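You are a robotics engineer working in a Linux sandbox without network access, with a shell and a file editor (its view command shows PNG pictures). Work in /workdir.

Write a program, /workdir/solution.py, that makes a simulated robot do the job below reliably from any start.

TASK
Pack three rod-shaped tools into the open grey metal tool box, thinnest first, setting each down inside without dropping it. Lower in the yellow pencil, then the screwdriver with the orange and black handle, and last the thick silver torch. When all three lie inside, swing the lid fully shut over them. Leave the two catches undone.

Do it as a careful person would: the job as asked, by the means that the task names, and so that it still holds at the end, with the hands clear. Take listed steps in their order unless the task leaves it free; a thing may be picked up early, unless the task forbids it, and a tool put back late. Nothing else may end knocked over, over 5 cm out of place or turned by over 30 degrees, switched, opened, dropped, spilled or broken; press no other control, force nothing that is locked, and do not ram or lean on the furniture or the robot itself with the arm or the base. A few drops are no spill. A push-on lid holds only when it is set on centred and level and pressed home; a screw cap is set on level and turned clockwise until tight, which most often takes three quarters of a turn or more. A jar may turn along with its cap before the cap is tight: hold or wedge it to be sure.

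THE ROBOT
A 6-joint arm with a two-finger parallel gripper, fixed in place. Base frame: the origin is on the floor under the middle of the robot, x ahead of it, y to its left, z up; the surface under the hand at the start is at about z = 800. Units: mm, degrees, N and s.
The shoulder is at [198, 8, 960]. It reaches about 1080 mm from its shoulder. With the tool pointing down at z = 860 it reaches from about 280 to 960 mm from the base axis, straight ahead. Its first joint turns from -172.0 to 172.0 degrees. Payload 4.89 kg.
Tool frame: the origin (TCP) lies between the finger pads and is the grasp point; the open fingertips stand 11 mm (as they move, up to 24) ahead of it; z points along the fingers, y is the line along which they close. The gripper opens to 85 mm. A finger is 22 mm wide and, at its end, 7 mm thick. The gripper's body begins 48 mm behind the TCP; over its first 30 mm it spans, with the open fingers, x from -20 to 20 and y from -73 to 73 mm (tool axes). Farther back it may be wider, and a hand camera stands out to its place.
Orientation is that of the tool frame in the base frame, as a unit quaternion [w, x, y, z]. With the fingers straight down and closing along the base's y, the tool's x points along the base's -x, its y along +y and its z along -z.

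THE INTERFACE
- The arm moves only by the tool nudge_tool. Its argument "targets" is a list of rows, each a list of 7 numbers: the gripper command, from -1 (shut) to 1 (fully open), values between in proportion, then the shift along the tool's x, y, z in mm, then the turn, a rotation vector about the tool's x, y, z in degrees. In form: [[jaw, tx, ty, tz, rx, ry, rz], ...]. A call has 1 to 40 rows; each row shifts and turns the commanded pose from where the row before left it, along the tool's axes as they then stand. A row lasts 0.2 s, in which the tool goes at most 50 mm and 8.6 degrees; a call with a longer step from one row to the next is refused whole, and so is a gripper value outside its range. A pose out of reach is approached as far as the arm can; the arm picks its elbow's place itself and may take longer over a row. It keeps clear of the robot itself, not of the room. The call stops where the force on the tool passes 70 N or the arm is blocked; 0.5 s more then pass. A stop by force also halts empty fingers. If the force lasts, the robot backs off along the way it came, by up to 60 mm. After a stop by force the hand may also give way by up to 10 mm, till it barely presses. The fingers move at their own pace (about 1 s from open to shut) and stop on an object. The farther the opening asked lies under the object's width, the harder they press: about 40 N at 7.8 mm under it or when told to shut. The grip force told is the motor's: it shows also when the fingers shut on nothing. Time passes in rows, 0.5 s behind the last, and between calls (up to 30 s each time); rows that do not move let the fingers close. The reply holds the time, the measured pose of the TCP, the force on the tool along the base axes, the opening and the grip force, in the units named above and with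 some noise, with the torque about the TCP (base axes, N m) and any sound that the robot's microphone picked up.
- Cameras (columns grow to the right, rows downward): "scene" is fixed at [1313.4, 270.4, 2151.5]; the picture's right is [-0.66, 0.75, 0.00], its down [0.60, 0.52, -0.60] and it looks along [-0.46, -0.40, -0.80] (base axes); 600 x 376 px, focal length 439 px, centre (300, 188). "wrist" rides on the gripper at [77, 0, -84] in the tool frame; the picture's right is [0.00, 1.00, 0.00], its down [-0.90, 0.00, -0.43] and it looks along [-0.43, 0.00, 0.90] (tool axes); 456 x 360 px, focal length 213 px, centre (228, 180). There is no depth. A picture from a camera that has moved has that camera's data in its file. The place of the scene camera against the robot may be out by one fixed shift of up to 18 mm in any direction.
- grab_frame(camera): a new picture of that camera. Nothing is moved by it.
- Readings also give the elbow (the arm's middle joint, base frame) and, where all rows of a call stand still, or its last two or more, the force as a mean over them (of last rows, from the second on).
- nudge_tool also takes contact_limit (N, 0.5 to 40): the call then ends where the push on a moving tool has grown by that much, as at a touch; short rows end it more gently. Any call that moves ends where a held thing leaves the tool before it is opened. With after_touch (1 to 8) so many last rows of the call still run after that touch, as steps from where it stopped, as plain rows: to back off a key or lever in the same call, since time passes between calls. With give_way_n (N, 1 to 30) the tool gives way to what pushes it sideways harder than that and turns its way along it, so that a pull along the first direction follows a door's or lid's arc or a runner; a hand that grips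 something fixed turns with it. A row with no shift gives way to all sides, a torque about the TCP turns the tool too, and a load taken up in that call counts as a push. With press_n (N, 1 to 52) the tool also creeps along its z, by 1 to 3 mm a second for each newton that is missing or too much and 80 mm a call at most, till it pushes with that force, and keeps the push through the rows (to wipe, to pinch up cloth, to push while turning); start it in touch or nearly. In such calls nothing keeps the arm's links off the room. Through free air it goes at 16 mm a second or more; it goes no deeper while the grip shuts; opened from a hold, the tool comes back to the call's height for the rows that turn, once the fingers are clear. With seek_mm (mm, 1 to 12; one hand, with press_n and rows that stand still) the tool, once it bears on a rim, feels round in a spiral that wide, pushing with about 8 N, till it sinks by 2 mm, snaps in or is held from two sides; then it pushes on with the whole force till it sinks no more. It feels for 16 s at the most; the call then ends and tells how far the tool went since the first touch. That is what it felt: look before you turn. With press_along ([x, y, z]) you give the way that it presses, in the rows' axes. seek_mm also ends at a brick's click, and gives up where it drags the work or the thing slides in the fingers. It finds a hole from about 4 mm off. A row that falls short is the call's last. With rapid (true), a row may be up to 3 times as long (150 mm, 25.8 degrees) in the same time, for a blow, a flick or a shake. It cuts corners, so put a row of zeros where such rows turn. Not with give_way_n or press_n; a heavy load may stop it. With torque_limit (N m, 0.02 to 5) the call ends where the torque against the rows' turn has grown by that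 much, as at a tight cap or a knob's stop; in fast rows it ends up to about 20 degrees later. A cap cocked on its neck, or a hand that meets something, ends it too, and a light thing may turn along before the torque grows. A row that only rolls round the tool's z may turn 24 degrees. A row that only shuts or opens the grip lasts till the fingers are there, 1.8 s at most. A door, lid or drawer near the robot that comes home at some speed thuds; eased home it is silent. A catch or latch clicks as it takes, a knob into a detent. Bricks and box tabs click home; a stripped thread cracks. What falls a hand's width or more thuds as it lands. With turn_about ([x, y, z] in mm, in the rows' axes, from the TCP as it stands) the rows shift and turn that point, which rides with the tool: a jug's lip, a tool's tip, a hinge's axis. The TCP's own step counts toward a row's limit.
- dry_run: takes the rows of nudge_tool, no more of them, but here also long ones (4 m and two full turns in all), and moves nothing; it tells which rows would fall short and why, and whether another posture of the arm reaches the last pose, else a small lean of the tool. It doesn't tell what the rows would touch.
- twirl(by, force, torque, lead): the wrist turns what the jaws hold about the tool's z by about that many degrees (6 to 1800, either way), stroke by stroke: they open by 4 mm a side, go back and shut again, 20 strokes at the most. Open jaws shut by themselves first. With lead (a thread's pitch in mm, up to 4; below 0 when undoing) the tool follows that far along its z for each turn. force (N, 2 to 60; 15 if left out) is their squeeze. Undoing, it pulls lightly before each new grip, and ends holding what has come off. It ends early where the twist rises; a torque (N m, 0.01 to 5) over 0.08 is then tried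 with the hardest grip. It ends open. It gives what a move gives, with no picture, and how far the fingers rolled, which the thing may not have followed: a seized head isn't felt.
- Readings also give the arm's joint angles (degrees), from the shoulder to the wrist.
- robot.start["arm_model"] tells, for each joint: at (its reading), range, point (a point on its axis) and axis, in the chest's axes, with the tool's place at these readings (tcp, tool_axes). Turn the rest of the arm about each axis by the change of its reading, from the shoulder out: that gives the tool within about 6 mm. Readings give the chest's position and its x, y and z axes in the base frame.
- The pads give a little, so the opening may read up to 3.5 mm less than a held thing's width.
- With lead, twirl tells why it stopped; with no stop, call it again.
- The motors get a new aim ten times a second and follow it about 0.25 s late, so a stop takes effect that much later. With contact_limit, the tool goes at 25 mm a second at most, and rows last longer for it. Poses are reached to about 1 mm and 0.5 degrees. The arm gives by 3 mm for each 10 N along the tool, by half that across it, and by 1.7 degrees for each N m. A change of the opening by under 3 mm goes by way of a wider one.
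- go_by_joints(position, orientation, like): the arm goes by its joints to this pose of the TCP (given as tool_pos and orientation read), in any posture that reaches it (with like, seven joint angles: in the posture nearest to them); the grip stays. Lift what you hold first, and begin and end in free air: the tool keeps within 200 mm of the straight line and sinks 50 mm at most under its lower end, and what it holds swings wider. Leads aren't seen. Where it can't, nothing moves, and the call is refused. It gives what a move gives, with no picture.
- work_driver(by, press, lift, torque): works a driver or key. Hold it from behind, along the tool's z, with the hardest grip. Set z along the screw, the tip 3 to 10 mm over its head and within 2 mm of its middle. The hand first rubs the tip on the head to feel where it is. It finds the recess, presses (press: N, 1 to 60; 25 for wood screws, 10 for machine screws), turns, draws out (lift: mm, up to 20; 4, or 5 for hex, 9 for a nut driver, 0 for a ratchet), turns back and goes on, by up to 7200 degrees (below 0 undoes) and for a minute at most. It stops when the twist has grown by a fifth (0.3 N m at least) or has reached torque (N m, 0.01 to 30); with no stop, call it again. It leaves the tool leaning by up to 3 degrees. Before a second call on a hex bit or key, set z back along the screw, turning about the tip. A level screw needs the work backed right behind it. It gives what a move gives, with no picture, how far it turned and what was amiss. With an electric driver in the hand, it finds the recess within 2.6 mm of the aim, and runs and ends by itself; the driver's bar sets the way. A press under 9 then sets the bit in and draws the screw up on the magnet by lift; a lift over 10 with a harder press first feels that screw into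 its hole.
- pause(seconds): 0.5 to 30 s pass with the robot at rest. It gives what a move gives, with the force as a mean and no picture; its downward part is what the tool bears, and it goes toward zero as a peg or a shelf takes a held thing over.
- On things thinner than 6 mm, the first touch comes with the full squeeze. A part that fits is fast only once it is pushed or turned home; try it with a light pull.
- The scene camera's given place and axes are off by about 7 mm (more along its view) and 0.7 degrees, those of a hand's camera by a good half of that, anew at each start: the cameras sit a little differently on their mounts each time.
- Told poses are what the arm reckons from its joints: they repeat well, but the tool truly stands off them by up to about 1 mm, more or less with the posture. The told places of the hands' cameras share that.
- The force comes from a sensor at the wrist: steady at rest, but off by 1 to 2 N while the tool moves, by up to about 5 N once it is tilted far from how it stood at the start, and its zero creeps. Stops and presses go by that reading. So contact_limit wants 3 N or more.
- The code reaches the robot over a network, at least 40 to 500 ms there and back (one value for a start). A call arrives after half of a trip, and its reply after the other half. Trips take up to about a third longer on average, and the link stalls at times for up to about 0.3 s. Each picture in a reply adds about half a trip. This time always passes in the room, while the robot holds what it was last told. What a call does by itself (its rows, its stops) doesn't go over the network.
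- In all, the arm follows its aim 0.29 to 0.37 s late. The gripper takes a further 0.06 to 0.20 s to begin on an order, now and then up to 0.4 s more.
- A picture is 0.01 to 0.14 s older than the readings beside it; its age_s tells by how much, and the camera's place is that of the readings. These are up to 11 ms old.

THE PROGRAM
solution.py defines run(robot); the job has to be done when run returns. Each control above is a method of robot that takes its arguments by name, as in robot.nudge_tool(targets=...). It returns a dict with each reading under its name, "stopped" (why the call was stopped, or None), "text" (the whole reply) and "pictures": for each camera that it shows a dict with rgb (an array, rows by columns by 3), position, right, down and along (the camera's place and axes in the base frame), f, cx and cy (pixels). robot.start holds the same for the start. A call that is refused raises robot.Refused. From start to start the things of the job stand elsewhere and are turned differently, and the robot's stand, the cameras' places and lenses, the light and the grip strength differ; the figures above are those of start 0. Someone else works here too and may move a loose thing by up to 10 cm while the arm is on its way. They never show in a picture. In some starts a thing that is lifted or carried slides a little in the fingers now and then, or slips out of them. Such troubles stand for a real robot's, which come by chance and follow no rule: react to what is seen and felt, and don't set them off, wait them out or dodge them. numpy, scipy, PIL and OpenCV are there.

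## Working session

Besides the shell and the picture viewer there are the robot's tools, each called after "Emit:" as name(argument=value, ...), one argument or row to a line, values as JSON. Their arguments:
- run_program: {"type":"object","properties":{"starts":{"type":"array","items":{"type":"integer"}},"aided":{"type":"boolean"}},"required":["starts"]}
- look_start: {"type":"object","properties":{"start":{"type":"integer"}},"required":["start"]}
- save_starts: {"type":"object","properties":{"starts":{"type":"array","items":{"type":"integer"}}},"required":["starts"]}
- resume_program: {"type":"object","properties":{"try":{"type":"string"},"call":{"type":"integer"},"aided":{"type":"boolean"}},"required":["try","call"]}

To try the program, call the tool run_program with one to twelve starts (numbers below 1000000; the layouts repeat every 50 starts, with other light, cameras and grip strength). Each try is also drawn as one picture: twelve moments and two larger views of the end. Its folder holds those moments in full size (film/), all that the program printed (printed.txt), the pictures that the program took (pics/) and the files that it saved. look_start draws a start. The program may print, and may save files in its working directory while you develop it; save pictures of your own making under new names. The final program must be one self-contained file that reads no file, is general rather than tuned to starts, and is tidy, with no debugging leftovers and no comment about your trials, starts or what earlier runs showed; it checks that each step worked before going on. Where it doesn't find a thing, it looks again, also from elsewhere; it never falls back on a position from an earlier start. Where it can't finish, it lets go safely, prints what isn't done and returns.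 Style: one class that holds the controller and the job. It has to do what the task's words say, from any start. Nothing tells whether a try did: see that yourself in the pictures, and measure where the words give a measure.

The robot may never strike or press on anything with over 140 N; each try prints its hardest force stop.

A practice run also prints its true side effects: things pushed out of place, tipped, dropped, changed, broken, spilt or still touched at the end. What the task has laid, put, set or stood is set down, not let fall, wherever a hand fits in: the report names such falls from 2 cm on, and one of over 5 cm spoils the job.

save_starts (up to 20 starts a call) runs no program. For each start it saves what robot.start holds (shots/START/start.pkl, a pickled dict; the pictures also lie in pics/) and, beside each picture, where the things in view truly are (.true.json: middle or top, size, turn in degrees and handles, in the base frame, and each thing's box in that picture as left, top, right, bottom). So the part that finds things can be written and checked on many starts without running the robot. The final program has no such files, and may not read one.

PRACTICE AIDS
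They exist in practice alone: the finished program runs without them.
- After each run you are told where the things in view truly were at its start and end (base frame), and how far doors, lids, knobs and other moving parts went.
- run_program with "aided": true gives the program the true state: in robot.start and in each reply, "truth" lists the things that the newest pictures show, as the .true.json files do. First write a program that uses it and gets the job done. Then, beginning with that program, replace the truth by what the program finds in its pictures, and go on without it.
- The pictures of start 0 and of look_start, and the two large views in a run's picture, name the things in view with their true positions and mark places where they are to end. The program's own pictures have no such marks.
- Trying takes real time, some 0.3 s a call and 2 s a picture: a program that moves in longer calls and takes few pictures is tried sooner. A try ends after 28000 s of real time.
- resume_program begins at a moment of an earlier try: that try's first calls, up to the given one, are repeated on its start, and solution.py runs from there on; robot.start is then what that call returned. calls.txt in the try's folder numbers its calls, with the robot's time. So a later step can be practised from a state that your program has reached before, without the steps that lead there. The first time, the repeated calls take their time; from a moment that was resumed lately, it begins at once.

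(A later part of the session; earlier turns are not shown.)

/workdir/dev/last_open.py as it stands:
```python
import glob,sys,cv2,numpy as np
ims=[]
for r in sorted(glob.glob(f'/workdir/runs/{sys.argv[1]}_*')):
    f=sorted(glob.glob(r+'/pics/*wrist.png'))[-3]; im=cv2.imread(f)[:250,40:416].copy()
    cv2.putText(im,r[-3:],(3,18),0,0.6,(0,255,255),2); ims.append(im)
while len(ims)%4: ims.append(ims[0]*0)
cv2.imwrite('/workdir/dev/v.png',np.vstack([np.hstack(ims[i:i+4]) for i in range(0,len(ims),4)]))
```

View /workdir/dev/v.png

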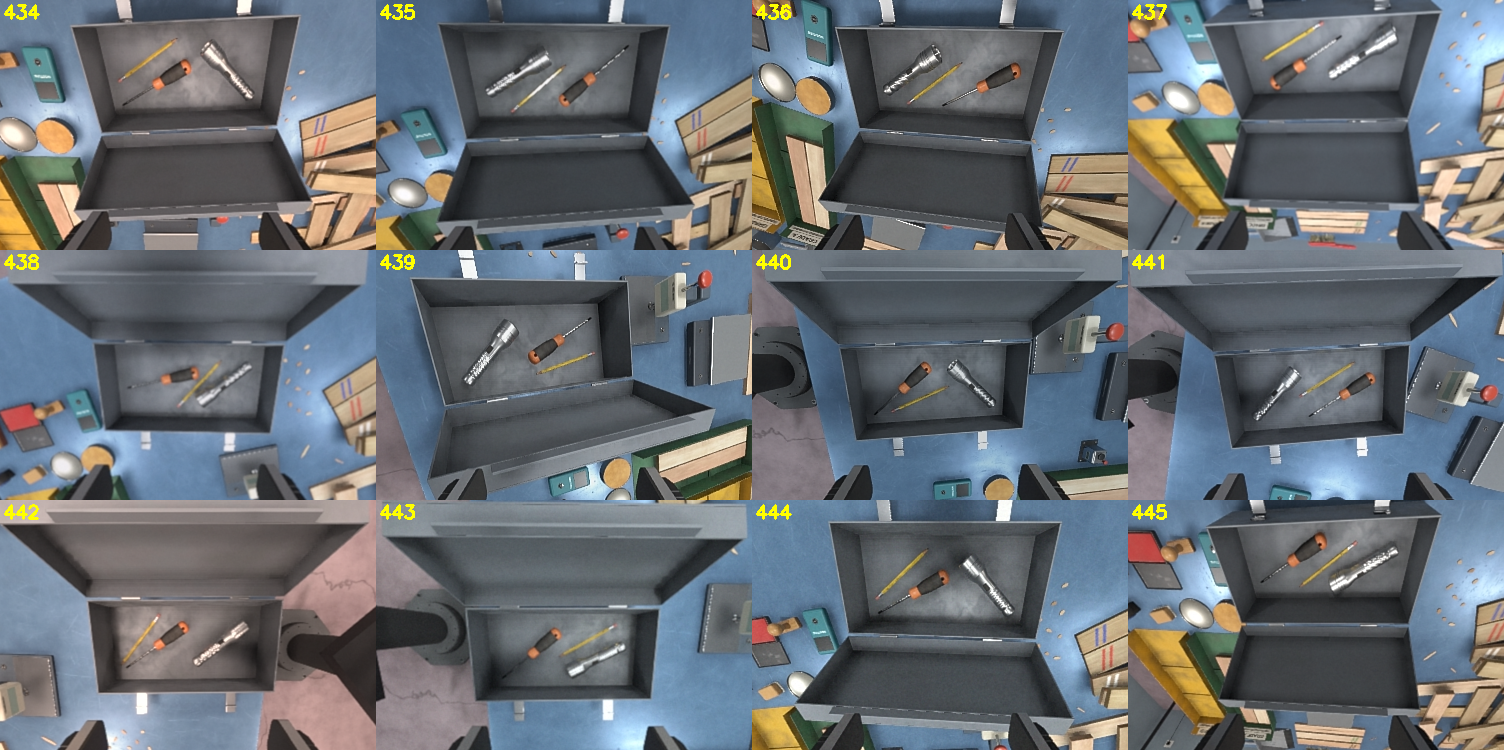

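Emit:
run_program(
  starts=[446,447,448,449,450,451,452,453],
  aided=false,
)

```text
start 446: the program ran to its end; ended at 312 s after 89 calls; force stops 0; side effects: none; picture: runs/030_start446/film.png
truly, at the start (base frame, mm): pencil middle [591.0, 424.0, 804.0], turned 82.0 degrees; tool box middle [771.0, 227.0, 866.0], turned -48.0 degrees; cross screwdriver middle [784.0, -93.0, 815.0], turned 140.0 degrees; torch middle [239.0, 584.0, 822.0], turned -31.0 degrees; tool box lid middle [879.0, 109.0, 1025.0], turned to 105.0 degrees (shut 0.0, open 105.0)
truly, at the end (base frame, mm): tool box middle [771.0, 227.0, 866.0], turned -48.0 degrees; tool box lid middle [768.0, 231.0, 962.0], turned to -0.0 degrees (shut 0.0, open 105.0); right tool box catch middle [602.0, 250.0, 891.0], turned to 80.0 degrees (shut 0.0, open 80.0); left tool box catch middle [764.0, 398.0, 891.0], turned to 80.0 degrees (shut 0.0, open 80.0)
truly, parts that move: tool box lid turns from 0 (shut) to 105 (open) degrees: 105 at the start, -0 to 105 on the way, -0 at the end; right tool box catch turns from 0 (shut) to 80 (open) degrees: 80 at the start, 80 to 80 on the way, 80 at the end; left tool box catch turns from 0 (shut) to 80 (open) degrees: 80 at the start, 80 to 80 on the way, 80 at the end; gauge plunger slides from 0 (shut) to 40 (open) mm: -0 at the start, -0 to -0 on the way, -0 at the end; meter on key slides from 0 (shut) to 2 (open) mm: -0 at the start, -0 to -0 on the way, -0 at the end
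The three tools lie in the box and its lid is shut.

start 447: the program ran to its end; ended at 299 s after 89 calls; force stops 0; side effects: none; picture: runs/030_start447/film.png
truly, at the start (base frame, mm): pencil middle [696.0, 496.0, 804.0], turned 99.0 degrees; tool box middle [690.0, 7.0, 866.0], turned -71.0 degrees; cross screwdriver middle [681.0, -471.0, 815.0], turned 145.0 degrees; torch middle [705.0, 276.0, 822.0], turned 158.0 degrees; tool box lid middle [742.0, -144.0, 1025.0], turned to 105.0 degrees (shut 0.0, open 105.0)
truly, at the end (base frame, mm): tool box middle [690.0, 7.0, 866.0], turned -71.0 degrees; tool box lid middle [689.0, 12.0, 962.0], turned to -0.0 degrees (shut 0.0, open 105.0); right tool box catch middle [544.0, 95.0, 891.0], turned to 80.0 degrees (shut 0.0, open 80.0); left tool box catch middle [752.0, 167.0, 891.0], turned to 80.0 degrees (shut 0.0, open 80.0)
truly, parts that move: tool box lid turns from 0 (shut) to 105 (open) degrees: 105 at the start, -0 to 105 on the way, -0 at the end; left tool box catch turns from 0 (shut) to 80 (open) degrees: 80 at the start, 80 to 80 on the way, 80 at the end; right tool box catch turns from 0 (shut) to 80 (open) degrees: 80 at the start, 80 to 80 on the way, 80 at the end; gauge plunger slides from 0 (shut) to 40 (open) mm: -0 at the start, -0 to -0 on the way, -0 at the end; meter on key slides from 0 (shut) to 2 (open) mm: -0 at the start, -0 to -0 on the way, -0 at the end
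The three tools lie in the box and its lid is shut.

start 448: the program ran to its end; ended at 361 s after 99 calls; force stops 0; side effects: none; picture: runs/030_start448/film.png
truly, at the start (base frame, mm): pencil middle [649.0, 161.0, 804.0], turned -45.0 degrees; tool box middle [714.0, -153.0, 866.0], turned 80.0 degrees; cross screwdriver middle [660.0, -620.0, 815.0], turned 118.0 degrees; torch middle [574.0, 436.0, 822.0], turned -65.0 degrees; tool box lid middle [740.0, 5.0, 1025.0], turned to 105.0 degrees (shut 0.0, open 105.0)
truly, at the end (base frame, mm): tool box middle [715.0, -152.0, 866.0], turned 80.0 degrees; tool box lid middle [714.0, -157.0, 962.0], turned to -0.0 degrees (shut 0.0, open 105.0); left tool box catch middle [584.0, -263.0, 891.0], turned to 80.0 degrees (shut 0.0, open 80.0); right tool box catch middle [801.0, -300.0, 891.0], turned to 80.0 degrees (shut 0.0, open 80.0)
truly, parts that move: tool box lid turns from 0 (shut) to 105 (open) degrees: 105 at the start, -0 to 105 on the way, -0 at the end; left tool box catch turns from 0 (shut) to 80 (open) degrees: 80 at the start, 80 to 80 on the way, 80 at the end; right tool box catch turns from 0 (shut) to 80 (open) degrees: 80 at the start, 80 to 80 on the way, 80 at the end; gauge plunger slides from 0 (shut) to 40 (open) mm: -0 at the start, -0 to -0 on the way, -0 at the end; meter on key slides from 0 (shut) to 2 (open) mm: -0 at the start, -0 to -0 on the way, -0 at the end
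The three tools lie in the box and its lid is shut.

start 449: the program ran to its end; ended at 348 s after 92 calls; force stops 0; side effects: none; picture: runs/030_start449/film.png
truly, at the start (base frame, mm): pencil middle [430.0, -228.0, 804.0], turned -140.0 degrees; tool box middle [486.0, -499.0, 866.0], turned 133.0 degrees; cross screwdriver middle [110.0, -614.0, 815.0], turned -127.0 degrees; torch middle [757.0, 8.0, 822.0], turned -71.0 degrees; tool box lid middle [377.0, -382.0, 1025.0], turned to 105.0 degrees (shut 0.0, open 105.0)
truly, at the end (base frame, mm): tool box middle [486.0, -499.0, 866.0], turned 133.0 degrees; tool box lid middle [490.0, -502.0, 962.0], turned to -0.0 degrees (shut 0.0, open 105.0); right tool box catch middle [656.0, -519.0, 891.0], turned to 80.0 degrees (shut 0.0, open 80.0); left tool box catch middle [495.0, -669.0, 891.0], turned to 80.0 degrees (shut 0.0, open 80.0); gauge plunger middle [750.0, -650.0, 962.0], slid to -0.0 (shut 0.0, open 40.0)
truly, parts that move: tool box lid turns from 0 (shut) to 105 (open) degrees: 105 at the start, -0 to 105 on the way, -0 at the end; right tool box catch turns from 0 (shut) to 80 (open) degrees: 80 at the start, 80 to 80 on the way, 80 at the end; left tool box catch turns from 0 (shut) to 80 (open) degrees: 80 at the start, 80 to 80 on the way, 80 at the end; gauge plunger slides from 0 (shut) to 40 (open) mm: -0 at the start, -0 to -0 on the way, -0 at the end; meter on key slides from 0 (shut) to 2 (open) mm: -0 at the start, -0 to -0 on the way, -0 at the end
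The three tools lie in the box and its lid is shut.

start 450: the program ran to its end; ended at 316 s after 92 calls; force stops 0; side effects: none; picture: runs/030_start450/film.png
truly, at the start (base frame, mm): pencil middle [441.0, -136.0, 804.0], turned 0.0 degrees; tool box middle [703.0, -437.0, 866.0], turned -47.0 degrees; cross screwdriver middle [312.0, -334.0, 815.0], turned 87.0 degrees; torch middle [822.0, 161.0, 822.0], turned 138.0 degrees; tool box lid middle [812.0, -554.0, 1025.0], turned to 105.0 degrees (shut 0.0, open 105.0)
truly, at the end (base frame, mm): tool box middle [703.0, -437.0, 866.0], turned -47.0 degrees; tool box lid middle [700.0, -434.0, 962.0], turned to -0.0 degrees (shut 0.0, open 105.0); gauge plunger middle [891.0, -509.0, 962.0], slid to -0.0 (shut 0.0, open 40.0); right tool box catch middle [534.0, -417.0, 891.0], turned to 80.0 degrees (shut 0.0, open 80.0); left tool box catch middle [695.0, -267.0, 891.0], turned to 80.0 degrees (shut 0.0, open 80.0)
truly, parts that move: tool box lid turns from 0 (shut) to 105 (open) degrees: 105 at the start, -0 to 105 on the way, -0 at the end; left tool box catch turns from 0 (shut) to 80 (open) degrees: 80 at the start, 80 to 80 on the way, 80 at the end; right tool box catch turns from 0 (shut) to 80 (open) degrees: 80 at the start, 80 to 80 on the way, 80 at the end; meter on key slides from 0 (shut) to 2 (open) mm: -0 at the start, -0 to -0 on the way, -0 at the end; gauge plunger slides from 0 (shut) to 40 (open) mm: -0 at the start, -0 to -0 on the way, -0 at the end
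The three tools lie in the box and its lid is shut.

start 451: the program ran to its end; ended at 289 s after 90 calls; force stops 0; side effects: none; picture: runs/030_start451/film.png
truly, at the start (base frame, mm): pencil middle [324.0, 283.0, 804.0], turned -173.0 degrees; tool box middle [689.0, 309.0, 866.0], turned 73.0 degrees; cross screwdriver middle [759.0, -54.0, 815.0], turned -130.0 degrees; torch middle [78.0, 704.0, 822.0], turned -176.0 degrees; tool box lid middle [736.0, 462.0, 1025.0], turned to 105.0 degrees (shut 0.0, open 105.0)
truly, at the end (base frame, mm): tool box middle [689.0, 309.0, 866.0], turned 73.0 degrees; tool box lid middle [687.0, 304.0, 962.0], turned to -0.0 degrees (shut 0.0, open 105.0); left tool box catch middle [545.0, 217.0, 891.0], turned to 80.0 degrees (shut 0.0, open 80.0); right tool box catch middle [755.0, 152.0, 891.0], turned to 80.0 degrees (shut 0.0, open 80.0); gauge plunger middle [792.0, 608.0, 962.0], slid to -0.0 (shut 0.0, open 40.0)
truly, parts that move: tool box lid turns from 0 (shut) to 105 (open) degrees: 105 at the start, -0 to 105 on the way, -0 at the end; left tool box catch turns from 0 (shut) to 80 (open) degrees: 80 at the start, 80 to 80 on the way, 80 at the end; right tool box catch turns from 0 (shut) to 80 (open) degrees: 80 at the start, 80 to 80 on the way, 80 at the end; gauge plunger slides from 0 (shut) to 40 (open) mm: -0 at the start, -0 to -0 on the way, -0 at the end; count key slides from 0 (shut) to 6 (open) mm: -0 at the start, -0 to -0 on the way, -0 at the end; meter on key slides from 0 (shut) to 2 (open) mm: -0 at the start, -0 to -0 on the way, -0 at the end
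The three tools lie in the box and its lid is shut.

start 452: the program ran to its end; ended at 334 s after 94 calls; force stops 0; side effects: none; picture: runs/030_start452/film.png
truly, at the start (base frame, mm): pencil middle [419.0, -186.0, 804.0], turned 47.0 degrees; tool box middle [577.0, -412.0, 866.0], turned 101.0 degrees; cross screwdriver middle [367.0, -763.0, 815.0], turned -144.0 degrees; torch middle [536.0, 56.0, 822.0], turned -81.0 degrees; tool box lid middle [545.0, -255.0, 1025.0], turned to 105.0 degrees (shut 0.0, open 105.0)
truly, at the end (base frame, mm): tool box middle [577.0, -412.0, 866.0], turned 101.0 degrees; tool box lid middle [578.0, -417.0, 962.0], turned to -0.0 degrees (shut 0.0, open 105.0); left tool box catch middle [495.0, -561.0, 891.0], turned to 80.0 degrees (shut 0.0, open 80.0); right tool box catch middle [710.0, -518.0, 891.0], turned to 80.0 degrees (shut 0.0, open 80.0)
truly, parts that move: tool box lid turns from 0 (shut) to 105 (open) degrees: 105 at the start, -0 to 105 on the way, -0 at the end; left tool box catch turns from 0 (shut) to 80 (open) degrees: 80 at the start, 80 to 80 on the way, 80 at the end; right tool box catch turns from 0 (shut) to 80 (open) degrees: 80 at the start, 80 to 80 on the way, 80 at the end; meter on key slides from 0 (shut) to 2 (open) mm: -0 at the start, -0 to -0 on the way, -0 at the end; gauge plunger slides from 0 (shut) to 40 (open) mm: -0 at the start, -0 to -0 on the way, -0 at the end
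The three tools lie in the box and its lid is shut.

start 453: the program ran to its end; ended at 363 s after 102 calls; force stops 0; side effects: none; picture: runs/030_start453/film.png
truly, at the start (base frame, mm): pencil middle [216.0, 709.0, 804.0], turned -167.0 degrees; tool box middle [572.0, 486.0, 866.0], turned -146.0 degrees; cross screwdriver middle [800.0, 212.0, 815.0], turned 30.0 degrees; torch middle [220.0, 964.0, 822.0], turned -10.0 degrees; tool box lid middle [439.0, 398.0, 1025.0], turned to 105.0 degrees (shut 0.0, open 105.0)
truly, at the end (base frame, mm): tool box middle [572.0, 486.0, 866.0], turned -146.0 degrees; tool box lid middle [576.0, 489.0, 962.0], turned to -0.0 degrees (shut 0.0, open 105.0); left tool box catch middle [742.0, 468.0, 891.0], turned to 80.0 degrees (shut 0.0, open 80.0); right tool box catch middle [619.0, 651.0, 891.0], turned to 80.0 degrees (shut 0.0, open 80.0)
truly, parts that move: tool box lid turns from 0 (shut) to 105 (open) degrees: 105 at the start, -0 to 105 on the way, -0 at the end; right tool box catch turns from 0 (shut) to 80 (open) degrees: 80 at the start, 80 to 80 on the way, 80 at the end; left tool box catch turns from 0 (shut) to 80 (open) degrees: 80 at the start, 80 to 80 on the way, 80 at the end; meter on key slides from 0 (shut) to 2 (open) mm: -0 at the start, -0 to -0 on the way, -0 at the end
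The three tools lie in the box and its lid is shut.
```

Emit:
run_program(
  starts=[454,455,456,457,458,459,460,461],
  aided=false,
)

```text
start 454: the program ran to its end; ended at 450 s after 120 calls; force stops 0; side effects: none; picture: runs/031_start454/film.png
truly, at the start (base frame, mm): pencil middle [627.0, -23.0, 804.0], turned -120.0 degrees; tool box middle [725.0, -259.0, 866.0], turned -94.0 degrees; cross screwdriver middle [587.0, -798.0, 815.0], turned 116.0 degrees; torch middle [680.0, 353.0, 822.0], turned -123.0 degrees; tool box lid middle [715.0, -418.0, 1025.0], turned to 105.0 degrees (shut 0.0, open 105.0)
truly, at the end (base frame, mm): tool box middle [725.0, -259.0, 866.0], turned -94.0 degrees; tool box lid middle [725.0, -254.0, 962.0], turned to -0.0 degrees (shut 0.0, open 105.0); right tool box catch middle [623.0, -121.0, 891.0], turned to 80.0 degrees (shut 0.0, open 80.0); left tool box catch middle [843.0, -135.0, 891.0], turned to 80.0 degrees (shut 0.0, open 80.0)
truly, parts that move: tool box lid turns from 0 (shut) to 105 (open) degrees: 105 at the start, -0 to 105 on the way, -0 at the end; right tool box catch turns from 0 (shut) to 80 (open) degrees: 80 at the start, 80 to 80 on the way, 80 at the end; left tool box catch turns from 0 (shut) to 80 (open) degrees: 80 at the start, 80 to 80 on the way, 80 at the end; gauge plunger slides from 0 (shut) to 40 (open) mm: -0 at the start, -0 to -0 on the way, -0 at the end; meter on key slides from 0 (shut) to 2 (open) mm: -0 at the start, -0 to -0 on the way, -0 at the end
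The three tools lie in the box and its lid is shut.

start 455: the program ran to its end; ended at 430 s after 114 calls; force stops 0; side effects: none; picture: runs/031_start455/film.png
truly, at the start (base frame, mm): pencil middle [578.0, 436.0, 804.0], turned -124.0 degrees; tool box middle [712.0, 263.0, 866.0], turned 148.0 degrees; cross screwdriver middle [943.0, -47.0, 815.0], turned -50.0 degrees; torch middle [445.0, 503.0, 822.0], turned -27.0 degrees; tool box lid middle [577.0, 348.0, 1025.0], turned to 105.0 degrees (shut 0.0, open 105.0)
truly, at the end (base frame, mm): tool box middle [712.0, 263.0, 866.0], turned 148.0 degrees; tool box lid middle [717.0, 261.0, 962.0], turned to -0.0 degrees (shut 0.0, open 105.0); left tool box catch middle [764.0, 101.0, 891.0], turned to 80.0 degrees (shut 0.0, open 80.0); right tool box catch middle [882.0, 287.0, 891.0], turned to 80.0 degrees (shut 0.0, open 80.0)
truly, parts that move: tool box lid turns from 0 (shut) to 105 (open) degrees: 105 at the start, -0 to 105 on the way, -0 at the end; left tool box catch turns from 0 (shut) to 80 (open) degrees: 80 at the start, 80 to 80 on the way, 80 at the end; right tool box catch turns from 0 (shut) to 80 (open) degrees: 80 at the start, 80 to 80 on the way, 80 at the end; gauge plunger slides from 0 (shut) to 40 (open) mm: -0 at the start, -0 to -0 on the way, -0 at the end
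The three tools lie in the box and its lid is shut.

start 456: the program ran to its end; ended at 362 s after 89 calls; force stops 0; side effects: none; picture: runs/031_start456/film.png
truly, at the start (base frame, mm): pencil middle [452.0, 296.0, 804.0], turned -32.0 degrees; tool box middle [630.0, -51.0, 866.0], turned -67.0 degrees; cross screwdriver middle [423.0, -375.0, 815.0], turned 49.0 degrees; torch middle [378.0, 677.0, 822.0], turned -119.0 degrees; tool box lid middle [694.0, -198.0, 1025.0], turned to 105.0 degrees (shut 0.0, open 105.0)
truly, at the end (base frame, mm): tool box middle [630.0, -51.0, 866.0], turned -67.0 degrees; tool box lid middle [628.0, -47.0, 962.0], turned to -0.0 degrees (shut 0.0, open 105.0); right tool box catch middle [477.0, 25.0, 891.0], turned to 80.0 degrees (shut 0.0, open 80.0); left tool box catch middle [679.0, 112.0, 891.0], turned to 80.0 degrees (shut 0.0, open 80.0)
truly, parts that move: tool box lid turns from 0 (shut) to 105 (open) degrees: 105 at the start, -0 to 105 on the way, -0 at the end; right tool box catch turns from 0 (shut) to 80 (open) degrees: 80 at the start, 80 to 80 on the way, 80 at the end; left tool box catch turns from 0 (shut) to 80 (open) degrees: 80 at the start, 80 to 80 on the way, 80 at the end; gauge plunger slides from 0 (shut) to 40 (open) mm: -0 at the start, -0 to -0 on the way, -0 at the end; gauge clear key slides from 0 (shut) to 2 (open) mm: -0 at the start, -0 to -0 on the way, -0 at the end
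The three tools lie in the box and its lid is shut.

start 457: the program ran to its end; ended at 327 s after 91 calls; force stops 0; side effects: none; picture: runs/031_start457/film.png
truly, at the start (base frame, mm): pencil middle [756.0, 97.0, 804.0], turned 102.0 degrees; tool box middle [671.0, -256.0, 866.0], turned -106.0 degrees; cross screwdriver middle [562.0, -571.0, 815.0], turned 115.0 degrees; torch middle [662.0, 500.0, 822.0], turned -14.0 degrees; tool box lid middle [627.0, -409.0, 1025.0], turned to 105.0 degrees (shut 0.0, open 105.0)
truly, at the end (base frame, mm): tool box middle [671.0, -256.0, 866.0], turned -106.0 degrees; tool box lid middle [672.0, -251.0, 962.0], turned to -0.0 degrees (shut 0.0, open 105.0); right tool box catch middle [601.0, -100.0, 891.0], turned to 80.0 degrees (shut 0.0, open 80.0); left tool box catch middle [813.0, -160.0, 891.0], turned to 80.0 degrees (shut 0.0, open 80.0)
truly, parts that move: tool box lid turns from 0 (shut) to 105 (open) degrees: 105 at the start, -0 to 105 on the way, -0 at the end; left tool box catch turns from 0 (shut) to 80 (open) degrees: 80 at the start, 80 to 80 on the way, 80 at the end; right tool box catch turns from 0 (shut) to 80 (open) degrees: 80 at the start, 80 to 80 on the way, 80 at the end; gauge plunger slides from 0 (shut) to 40 (open) mm: -0 at the start, -0 to -0 on the way, -0 at the end
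The three tools lie in the box and its lid is shut.

start 458: the program ran to its end; ended at 362 s after 93 calls; force stops 0; side effects: pencil was let fall 3 cm into its place; picture: runs/031_start458/film.png
truly, at the start (base frame, mm): pencil middle [588.0, -242.0, 804.0], turned 109.0 degrees; tool box middle [424.0, -595.0, 866.0], turned 138.0 degrees; cross screwdriver middle [103.0, -799.0, 815.0], turned -155.0 degrees; torch middle [732.0, -138.0, 822.0], turned 126.0 degrees; tool box lid middle [305.0, -489.0, 1025.0], turned to 105.0 degrees (shut 0.0, open 105.0)
truly, at the end (base frame, mm): tool box middle [424.0, -595.0, 866.0], turned 138.0 degrees; tool box lid middle [428.0, -598.0, 962.0], turned to -0.0 degrees (shut 0.0, open 105.0); right tool box catch middle [595.0, -600.0, 891.0], turned to 80.0 degrees (shut 0.0, open 80.0); left tool box catch middle [448.0, -764.0, 891.0], turned to 80.0 degrees (shut 0.0, open 80.0)
truly, parts that move: tool box lid turns from 0 (shut) to 105 (open) degrees: 105 at the start, -0 to 105 on the way, -0 at the end; right tool box catch turns from 0 (shut) to 80 (open) degrees: 80 at the start, 80 to 80 on the way, 80 at the end; left tool box catch turns from 0 (shut) to 80 (open) degrees: 80 at the start, 80 to 80 on the way, 80 at the end; meter on key slides from 0 (shut) to 2 (open) mm: -0 at the start, -0 to -0 on the way, -0 at the end; gauge plunger slides from 0 (shut) to 40 (open) mm: -0 at the start, -0 to -0 on the way, -0 at the end
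The three tools lie in the box and its lid is shut.

start 459: the program ran to its end; ended at 385 s after 99 calls; force stops 0; side effects: none; picture: runs/031_start459/film.png
truly, at the start (base frame, mm): pencil middle [563.0, 103.0, 804.0], turned 103.0 degrees; tool box middle [844.0, -351.0, 866.0], turned -30.0 degrees; cross screwdriver middle [589.0, -733.0, 815.0], turned 70.0 degrees; torch middle [670.0, 79.0, 822.0], turned 102.0 degrees; tool box lid middle [982.0, -432.0, 1025.0], turned to 105.0 degrees (shut 0.0, open 105.0)
truly, at the end (base frame, mm): tool box middle [844.0, -351.0, 866.0], turned -30.0 degrees; tool box lid middle [840.0, -349.0, 962.0], turned to -0.0 degrees (shut 0.0, open 105.0); right tool box catch middle [676.0, -380.0, 891.0], turned to 80.0 degrees (shut 0.0, open 80.0); left tool box catch middle [787.0, -190.0, 891.0], turned to 80.0 degrees (shut 0.0, open 80.0)
truly, parts that move: tool box lid turns from 0 (shut) to 105 (open) degrees: 105 at the start, -0 to 105 on the way, -0 at the end; right tool box catch turns from 0 (shut) to 80 (open) degrees: 80 at the start, 80 to 80 on the way, 80 at the end; left tool box catch turns from 0 (shut) to 80 (open) degrees: 80 at the start, 80 to 80 on the way, 80 at the end; meter on key slides from 0 (shut) to 2 (open) mm: -0 at the start, -0 to -0 on the way, -0 at the end; gauge plunger slides from 0 (shut) to 40 (open) mm: -0 at the start, -0 to -0 on the way, -0 at the end
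The three tools lie in the box and its lid is shut.

start 460: the program ran to its end; ended at 368 s after 97 calls; force stops 0; side effects: none; picture: runs/031_start460/film.png
truly, at the start (base frame, mm): pencil middle [284.0, 375.0, 804.0], turned -38.0 degrees; tool box middle [561.0, 285.0, 866.0], turned -39.0 degrees; cross screwdriver middle [853.0, 66.0, 815.0], turned 117.0 degrees; torch middle [385.0, 429.0, 822.0], turned -83.0 degrees; tool box lid middle [685.0, 184.0, 1025.0], turned to 105.0 degrees (shut 0.0, open 105.0); right tool box catch middle [390.0, 282.0, 891.0], turned to 80.0 degrees (shut 0.0, open 80.0)
truly, at the end (base frame, mm): tool box middle [561.0, 285.0, 866.0], turned -39.0 degrees; tool box lid middle [557.0, 288.0, 962.0], turned to -0.0 degrees (shut 0.0, open 105.0); left tool box catch middle [529.0, 453.0, 891.0], turned to 80.0 degrees (shut 0.0, open 80.0); right tool box catch middle [390.0, 282.0, 891.0], turned to 80.0 degrees (shut 0.0, open 80.0)
truly, parts that move: tool box lid turns from 0 (shut) to 105 (open) degrees: 105 at the start, -0 to 105 on the way, -0 at the end; right tool box catch turns from 0 (shut) to 80 (open) degrees: 80 at the start, 80 to 80 on the way, 80 at the end; left tool box catch turns from 0 (shut) to 80 (open) degrees: 80 at the start, 80 to 80 on the way, 80 at the end; meter on key slides from 0 (shut) to 2 (open) mm: -0 at the start, -0 to -0 on the way, -0 at the end
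The three tools lie in the box and its lid is shut.

start 461: the program ran to its end; ended at 435 s after 118 calls; force stops 0; side effects: none; picture: runs/031_start461/film.png
truly, at the start (base frame, mm): pencil middle [369.0, 499.0, 804.0], turned -25.0 degrees; tool box middle [614.0, 203.0, 866.0], turned -170.0 degrees; cross screwdriver middle [295.0, -123.0, 815.0], turned 63.0 degrees; torch middle [412.0, 874.0, 822.0], turned -70.0 degrees; tool box lid middle [456.0, 175.0, 1025.0], turned to 105.0 degrees (shut 0.0, open 105.0)
truly, at the end (base frame, mm): tool box middle [613.0, 202.0, 866.0], turned -170.0 degrees; tool box lid middle [618.0, 203.0, 962.0], turned to -0.0 degrees (shut 0.0, open 105.0); left tool box catch middle [761.0, 117.0, 891.0], turned to 80.0 degrees (shut 0.0, open 80.0); right tool box catch middle [723.0, 334.0, 891.0], turned to 80.0 degrees (shut 0.0, open 80.0)
truly, parts that move: tool box lid turns from 0 (shut) to 105 (open) degrees: 105 at the start, -0 to 105 on the way, -0 at the end; right tool box catch turns from 0 (shut) to 80 (open) degrees: 80 at the start, 80 to 80 on the way, 80 at the end; left tool box catch turns from 0 (shut) to 80 (open) degrees: 80 at the start, 80 to 80 on the way, 80 at the end; gauge plunger slides from 0 (shut) to 40 (open) mm: -0 at the start, -0 to -0 on the way, -0 at the end; meter on key slides from 0 (shut) to 2 (open) mm: -0 at the start, -0 to -0 on the way, -0 at the end
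The three tools lie in the box and its lid is shut.
```

```bash
cd /workdir && python3 dev/last_open.py 030 && cp dev/v.png dev/v030.png
```

```text
(no output)
```

View /workdir/dev/v030.png

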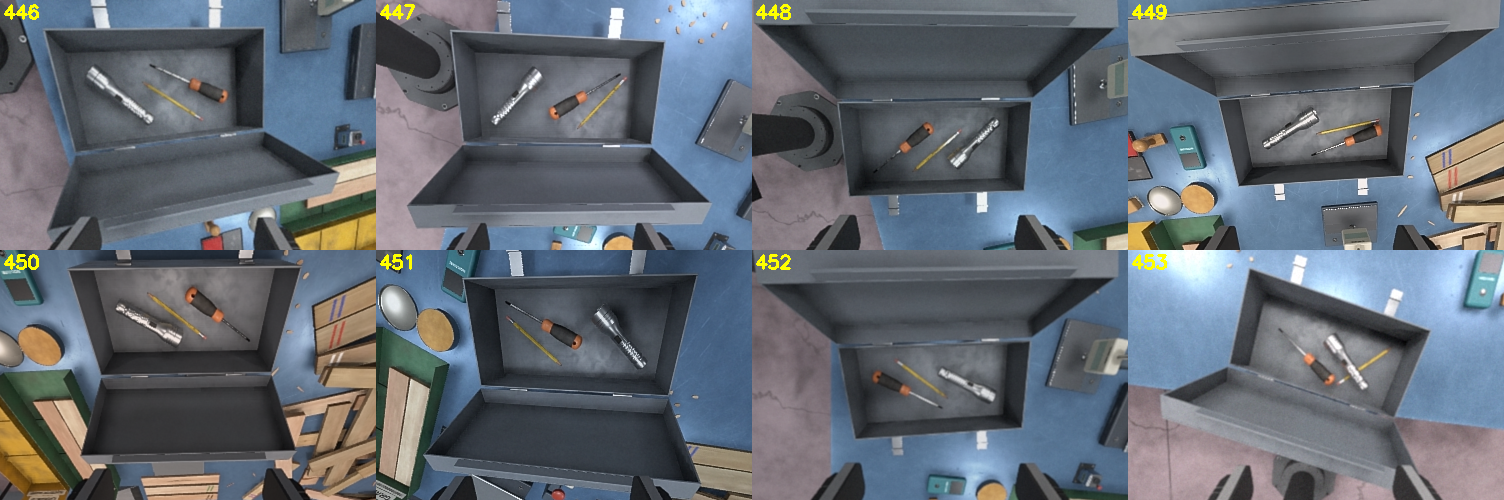

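```bash
cd /workdir && python3 dev/last_open.py 031 && cp dev/v.png dev/v031.png; cat runs/031_start458/printed.txt; md5sum solution.py; wc -l solution.py
```

```text
The three tools lie in the box and its lid is shut.
27e68a4f359d0295890cf1116cee20c6  solution.py
1281 solution.py
```

View /workdir/dev/v031.png

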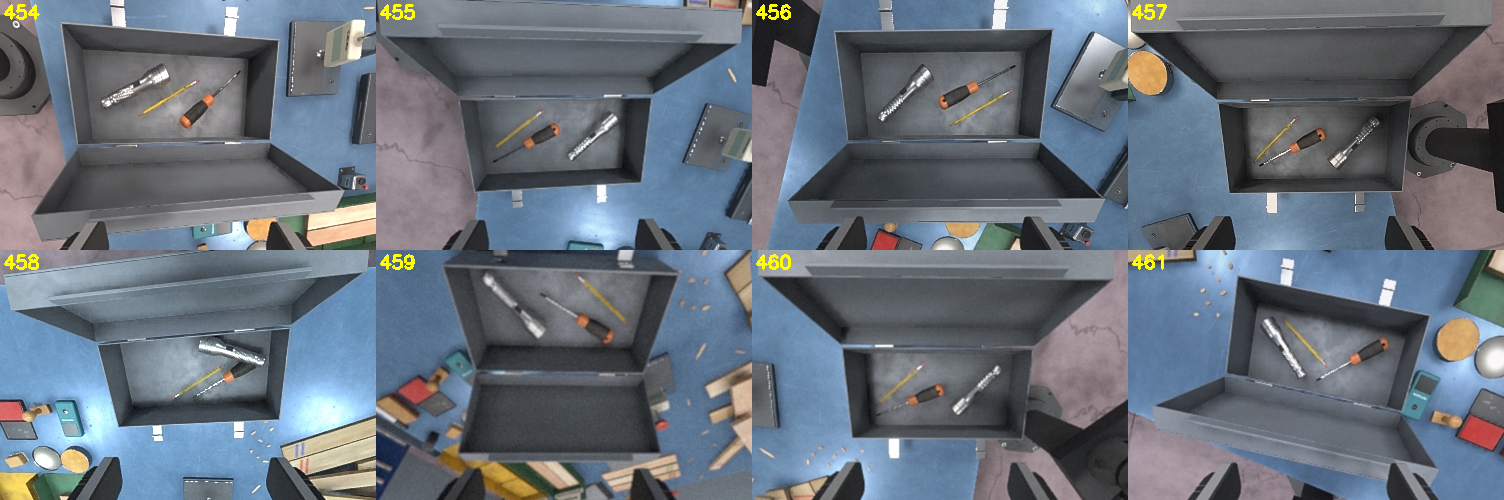

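View /workdir/runs/031_start458/film.png

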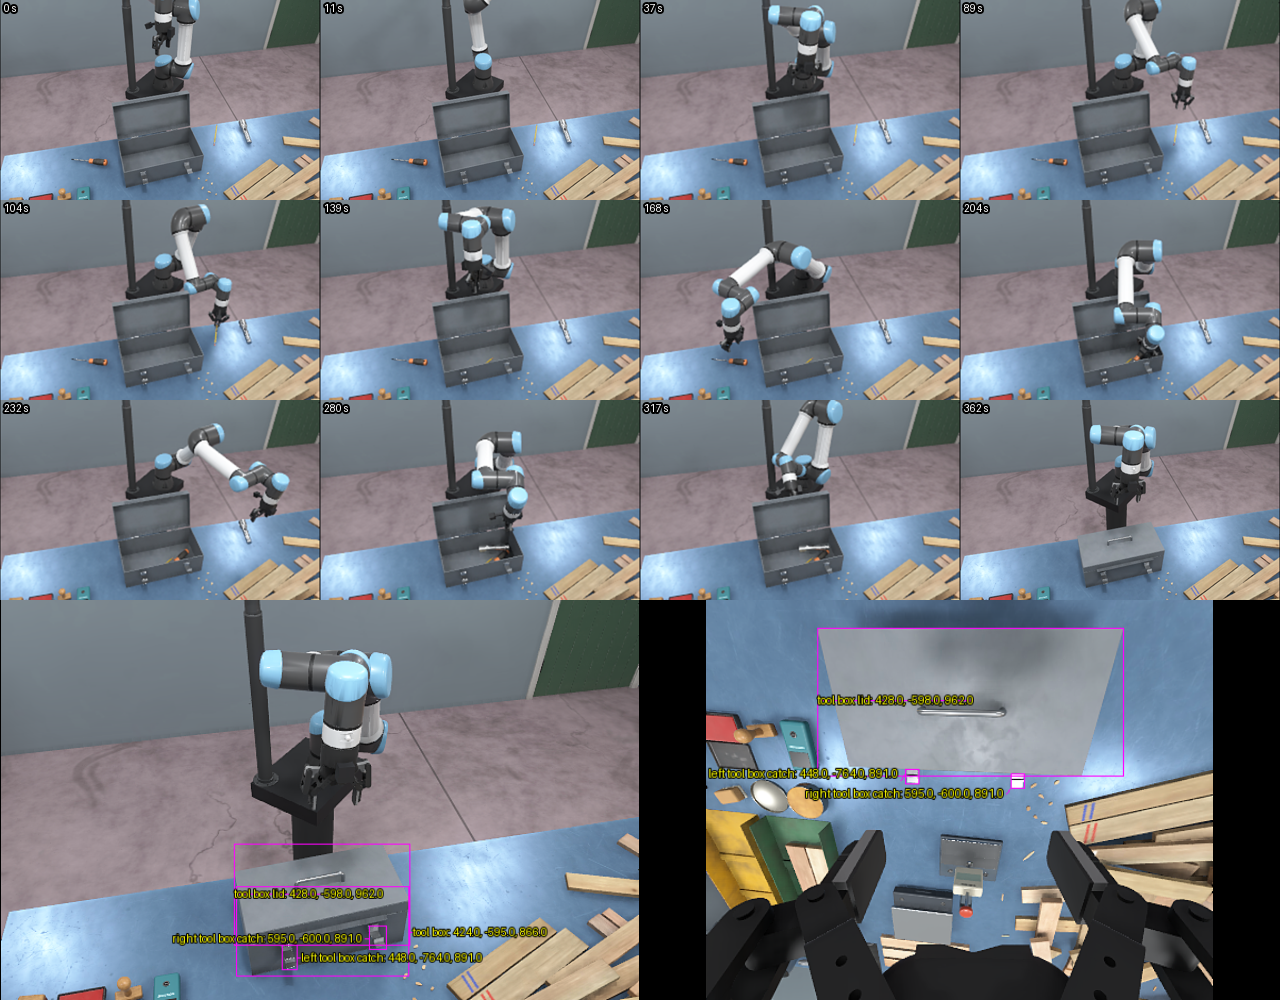

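```bash
cd /workdir && python3 -m py_compile solution.py && grep -nE "open\(|pickle|imwrite|\.save\(|truth|DEBUG|debug|TODO|trial|start [0-9]|layout" solution.py; grep -nE "^class |^def |^import |^from " solution.py; grep -n "print(" solution.py; sed -n 1,60p solution.py; tail -n 70 solution.py
```

```text
8:import itertools
9:from types import SimpleNamespace
11:import cv2
12:import numpy as np
13:from scipy import ndimage
14:from scipy.optimize import least_squares
15:from scipy.sparse.csgraph import dijkstra
16:from scipy.spatial.transform import Rotation
81:def unit(v):
85:def dot(a, b):
89:def shift(x=0.0, y=0.0, z=0.0):
97:def turn(axis, degrees):
105:def apply(pose, points):
110:def between(start, end, count):
119:def apart(a, b):
125:def grid(*choices):
130:def over(value, limit):
134:def cramp(room):
139:def search(cost, seeds, spread, keep=32, rounds=8):
158:class ToolPacker:
1280:def run(robot):
1274:            print("The three tools lie in the box and its lid is shut.")
1276:            print(f"Stopped: {trouble}. Not done: {', '.join(steps)}.")
"""Pack a pencil, a screwdriver and a torch into a tool box and swing its lid shut.

Lengths are in mm, angles in degrees, poses are 4 x 4 matrices in the base frame.
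The box's frame lies on the bench under its middle, x towards the hinge and y along it.
The lid's frame lies on the hinge, x towards the lid's free edge and z out of its top.
A rod's frame lies in the middle of its axis, x towards its point or lens.
"""
import itertools
from types import SimpleNamespace

import cv2
import numpy as np
from scipy import ndimage
from scipy.optimize import least_squares
from scipy.sparse.csgraph import dijkstra
from scipy.spatial.transform import Rotation

X, Y, Z = np.eye(3)
BENCH = 800.0
CARRY_HEIGHT = BENCH + 260      # above whatever else stands on the bench

# The arm
SHOULDER = np.array([60.0, 0.0, 960.0])
UPPER_ARM, FOREARM, ELBOW_OFFSET, WRIST_OFFSET, WRIST, HAND = 425, 392, 7, 127, 100, 242
JOINT_MIN = np.array([-140, -45, 9, -60, 14, -171])
JOINT_MAX = np.array([115, 105, 160, 267, 166, 171])
JOINT_LEVER = np.array([14, 12, 9, 5, 5, 2])    # about how far a degree moves the hand
FULL_GAP, PAD = 85.0, 22.0
SURVEY = [(q1, -8, 58, 58, 90, 0) for q1 in (-68, -14, 40)]
CAMERA_IN_HAND = np.array([[0, -0.9026, -0.4305, 77], [1, 0, 0, 0],
                           [0, -0.4305, 0.9026, -84], [0, 0, 0, 1]])
MOUNT_PLAY = np.repeat([(14, 0.7), (0.7, 0.4)], 3, axis=1)       # shifts and turns; scene and wrist camera
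MAST = [((-120, -195, 0), (-70, -145, 1500)), ((-125, -260, 1490), (-30, -80, 1585))]

# The box
BOX_X, BOX_Y, BOX_Z, WALL, FLOOR = 100.0, 200.0, 130.0, 2.0, 3.0
HINGE_X, LID_OPEN, LID_REACH, LID_DEPTH = 101.5, 105.0, 201.0, 40.0
LIP_REACH, LIP_Y, LIP_THICK = 214.0, 141.0, 5.0
BAR_REACH, BAR_HEIGHT, BAR_Y, BAR_THICK = 101.5, 68.0, 66.0, 9.0
LID_TIPS = 56.0                 # from here on the lid comes down by its own weight
LID_APPROACH = 55.0
LID_ANGLES = (0, 4, 8, 15, 25, *range(60, 106, 3))
BOX_SEEN = 0.45                 # the support of its edges from which on it counts as measured
HIDING_PLACES = [(0, 0), (200, -130), (200, 130), (0, 300), (0, -300), (-220, 0)]

# The rods. shape: (x, radius) along the axis. height, droop: how high the middle of the axis lies
# and how it slopes. width: where it is held. hold: the first, best and last x to carry it by.
# tug: the first and last x to drag it by. most_roll, easy_pitch: how far the hand may lean across
# and along it. most_skew: how far the closing fingers may swivel it. tip_height: what the fingertips
# keep from the ground. parts: (colour, first x, last x, weight in the match).
RODS = {
    "pencil": SimpleNamespace(
        shape=[(-86, 4), (86, 4)], height=4.0, droop=0.0, width=8.0,
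        hold=(-72, 0, 62), tug=(-76, 66), most_roll=5, easy_pitch=15, most_skew=35, tip_height=1.0,
        colours=("yellow", "pink"),
        parts=[("yellow", -61, 72, 0.92), ("pink", -85, -79, 0.08)]),
    "screwdriver": SimpleNamespace(
        shape=[(-103, 12), (-92, 16), (-50, 16), (-24, 12.5), (0, 13), (1, 3), (99, 3)],
        height=12.5, droop=2.3, width=31.0,
        hold=(-74, -48, -20), tug=(-82, 91), most_roll=32, easy_pitch=30, most_skew=15, tip_height=3.0,
                self.drag_out(name, drag)
                continue
            layings += 1
            laid = self.lay_in(name, pick, allowance=12 * layings)
            if self.load:
                break
            for view in self.check_box()[-2:]:
                seen = self.find_rod(name, view, self.rods[name])
                if laid and seen.match > ROD_GLIMPSED and self.in_box(seen.pose[:3, 3]):
                    self.rods[name] = seen.pose
                    return
        raise RuntimeError(f"the {name} could not be laid in the box")

    def swing_lid(self):
        """Take the lid along its arc and ease it home."""
        angles = np.r_[np.arange(self.lid_angle, 12, -2.5), np.arange(12, 8, -1), np.arange(8, -0.6, -0.4)]
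        for _, style, option in self.lid_swings()[:12]:
            poses, gaps = (v[0] for v in self.swing_poses(angles, style, *option))
            wide = gaps[0] if style == "fork" else gaps[0] + 20
            route = self.route(self.inverse(poses[0] @ shift(0, 0, -LID_APPROACH)), self.hand(max(wide, self.gap)))
            if route:
                break
        else:
            raise RuntimeError("the lid is out of reach")
        if not self.travel(route):
            return
        self.set_gap(wide)
        if self.move([poses[0]], step=10, contact_limit=8):
            if style != "fork":
                gaps = gaps - 5 * (np.ones_like(gaps) if style == "bar" else angles >= LID_TIPS)
                self.set_gap(gaps[0])
            reached = 0
            for _ in range(3):
                if reached < len(poses) - 1:
                    self.move(poses[reached + 1:], gaps=gaps[reached + 1:], contact_limit=25)
                    reached = np.argmin([apart(self.pose, pose)[0] for pose in poses])
            if angles[reached] < 2 and style != "bar":
                self.move([shift(0, 0, -4) @ poses[-1]], step=2, contact_limit=8)
            self.lid_angle = angles[reached] if angles[reached] > LID_TIPS else 0
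        self.set_gap(max(self.gap, wide))
        self.move([self.pose @ shift(0, 0, -LID_APPROACH)], step=12)

    def shut_lid(self):
        for _ in range(4):
            if self.lid_angle > LID_TIPS:
                self.swing_lid()
            self.check_box()
            if self.lid_angle == 0:
                return
        raise RuntimeError("the lid did not shut")

    def do_job(self):
        steps = [f"{name} into the box" for name in RODS] + ["shut the lid"]
        try:
            views = self.seek_box()
            for name in RODS:
                self.rods.update((name, pose) for pose in self.sightings(name, views)[:1])
            self.reserve_slots(list(RODS)[1:])
            for name in RODS:
                self.pack(name)
                steps.pop(0)
            self.shut_lid()
            print("The three tools lie in the box and its lid is shut.")
        except (RuntimeError, self.robot.Refused) as trouble:
            print(f"Stopped: {trouble}. Not done: {', '.join(steps)}.")
            self.let_go()


def run(robot):
    ToolPacker(robot).do_job()
```

```bash
cd /workdir && for d in runs/02[7-9]_* runs/03[01]_*; do echo "$(basename $d): $(cat $d/printed.txt | tr '\n' '|')"; done | awk -F': ' '{ $1=""; print }' | sort | uniq -c; echo; for d in runs/02[7-9]_* runs/03[01]_*; do n=$(grep -ciE "left the tool|leaves the tool|slip|thud" $d/calls.txt); [ "$n" != 0 ] && echo "$(basename $d) $n"; done; head -n 8 runs/031_start458/calls.txt | cut -c1-220
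```

```text
     50  The three tools lie in the box and its lid is shut.|

1 0.2 s grab_frame
2 3.4 s nudge_tool
3 3.7 s grab_frame
4 6.6 s nudge_tool
5 6.9 s grab_frame
6 9.8 s nudge_tool
7 10.1 s grab_frame
8 10.5 s grab_frame
```

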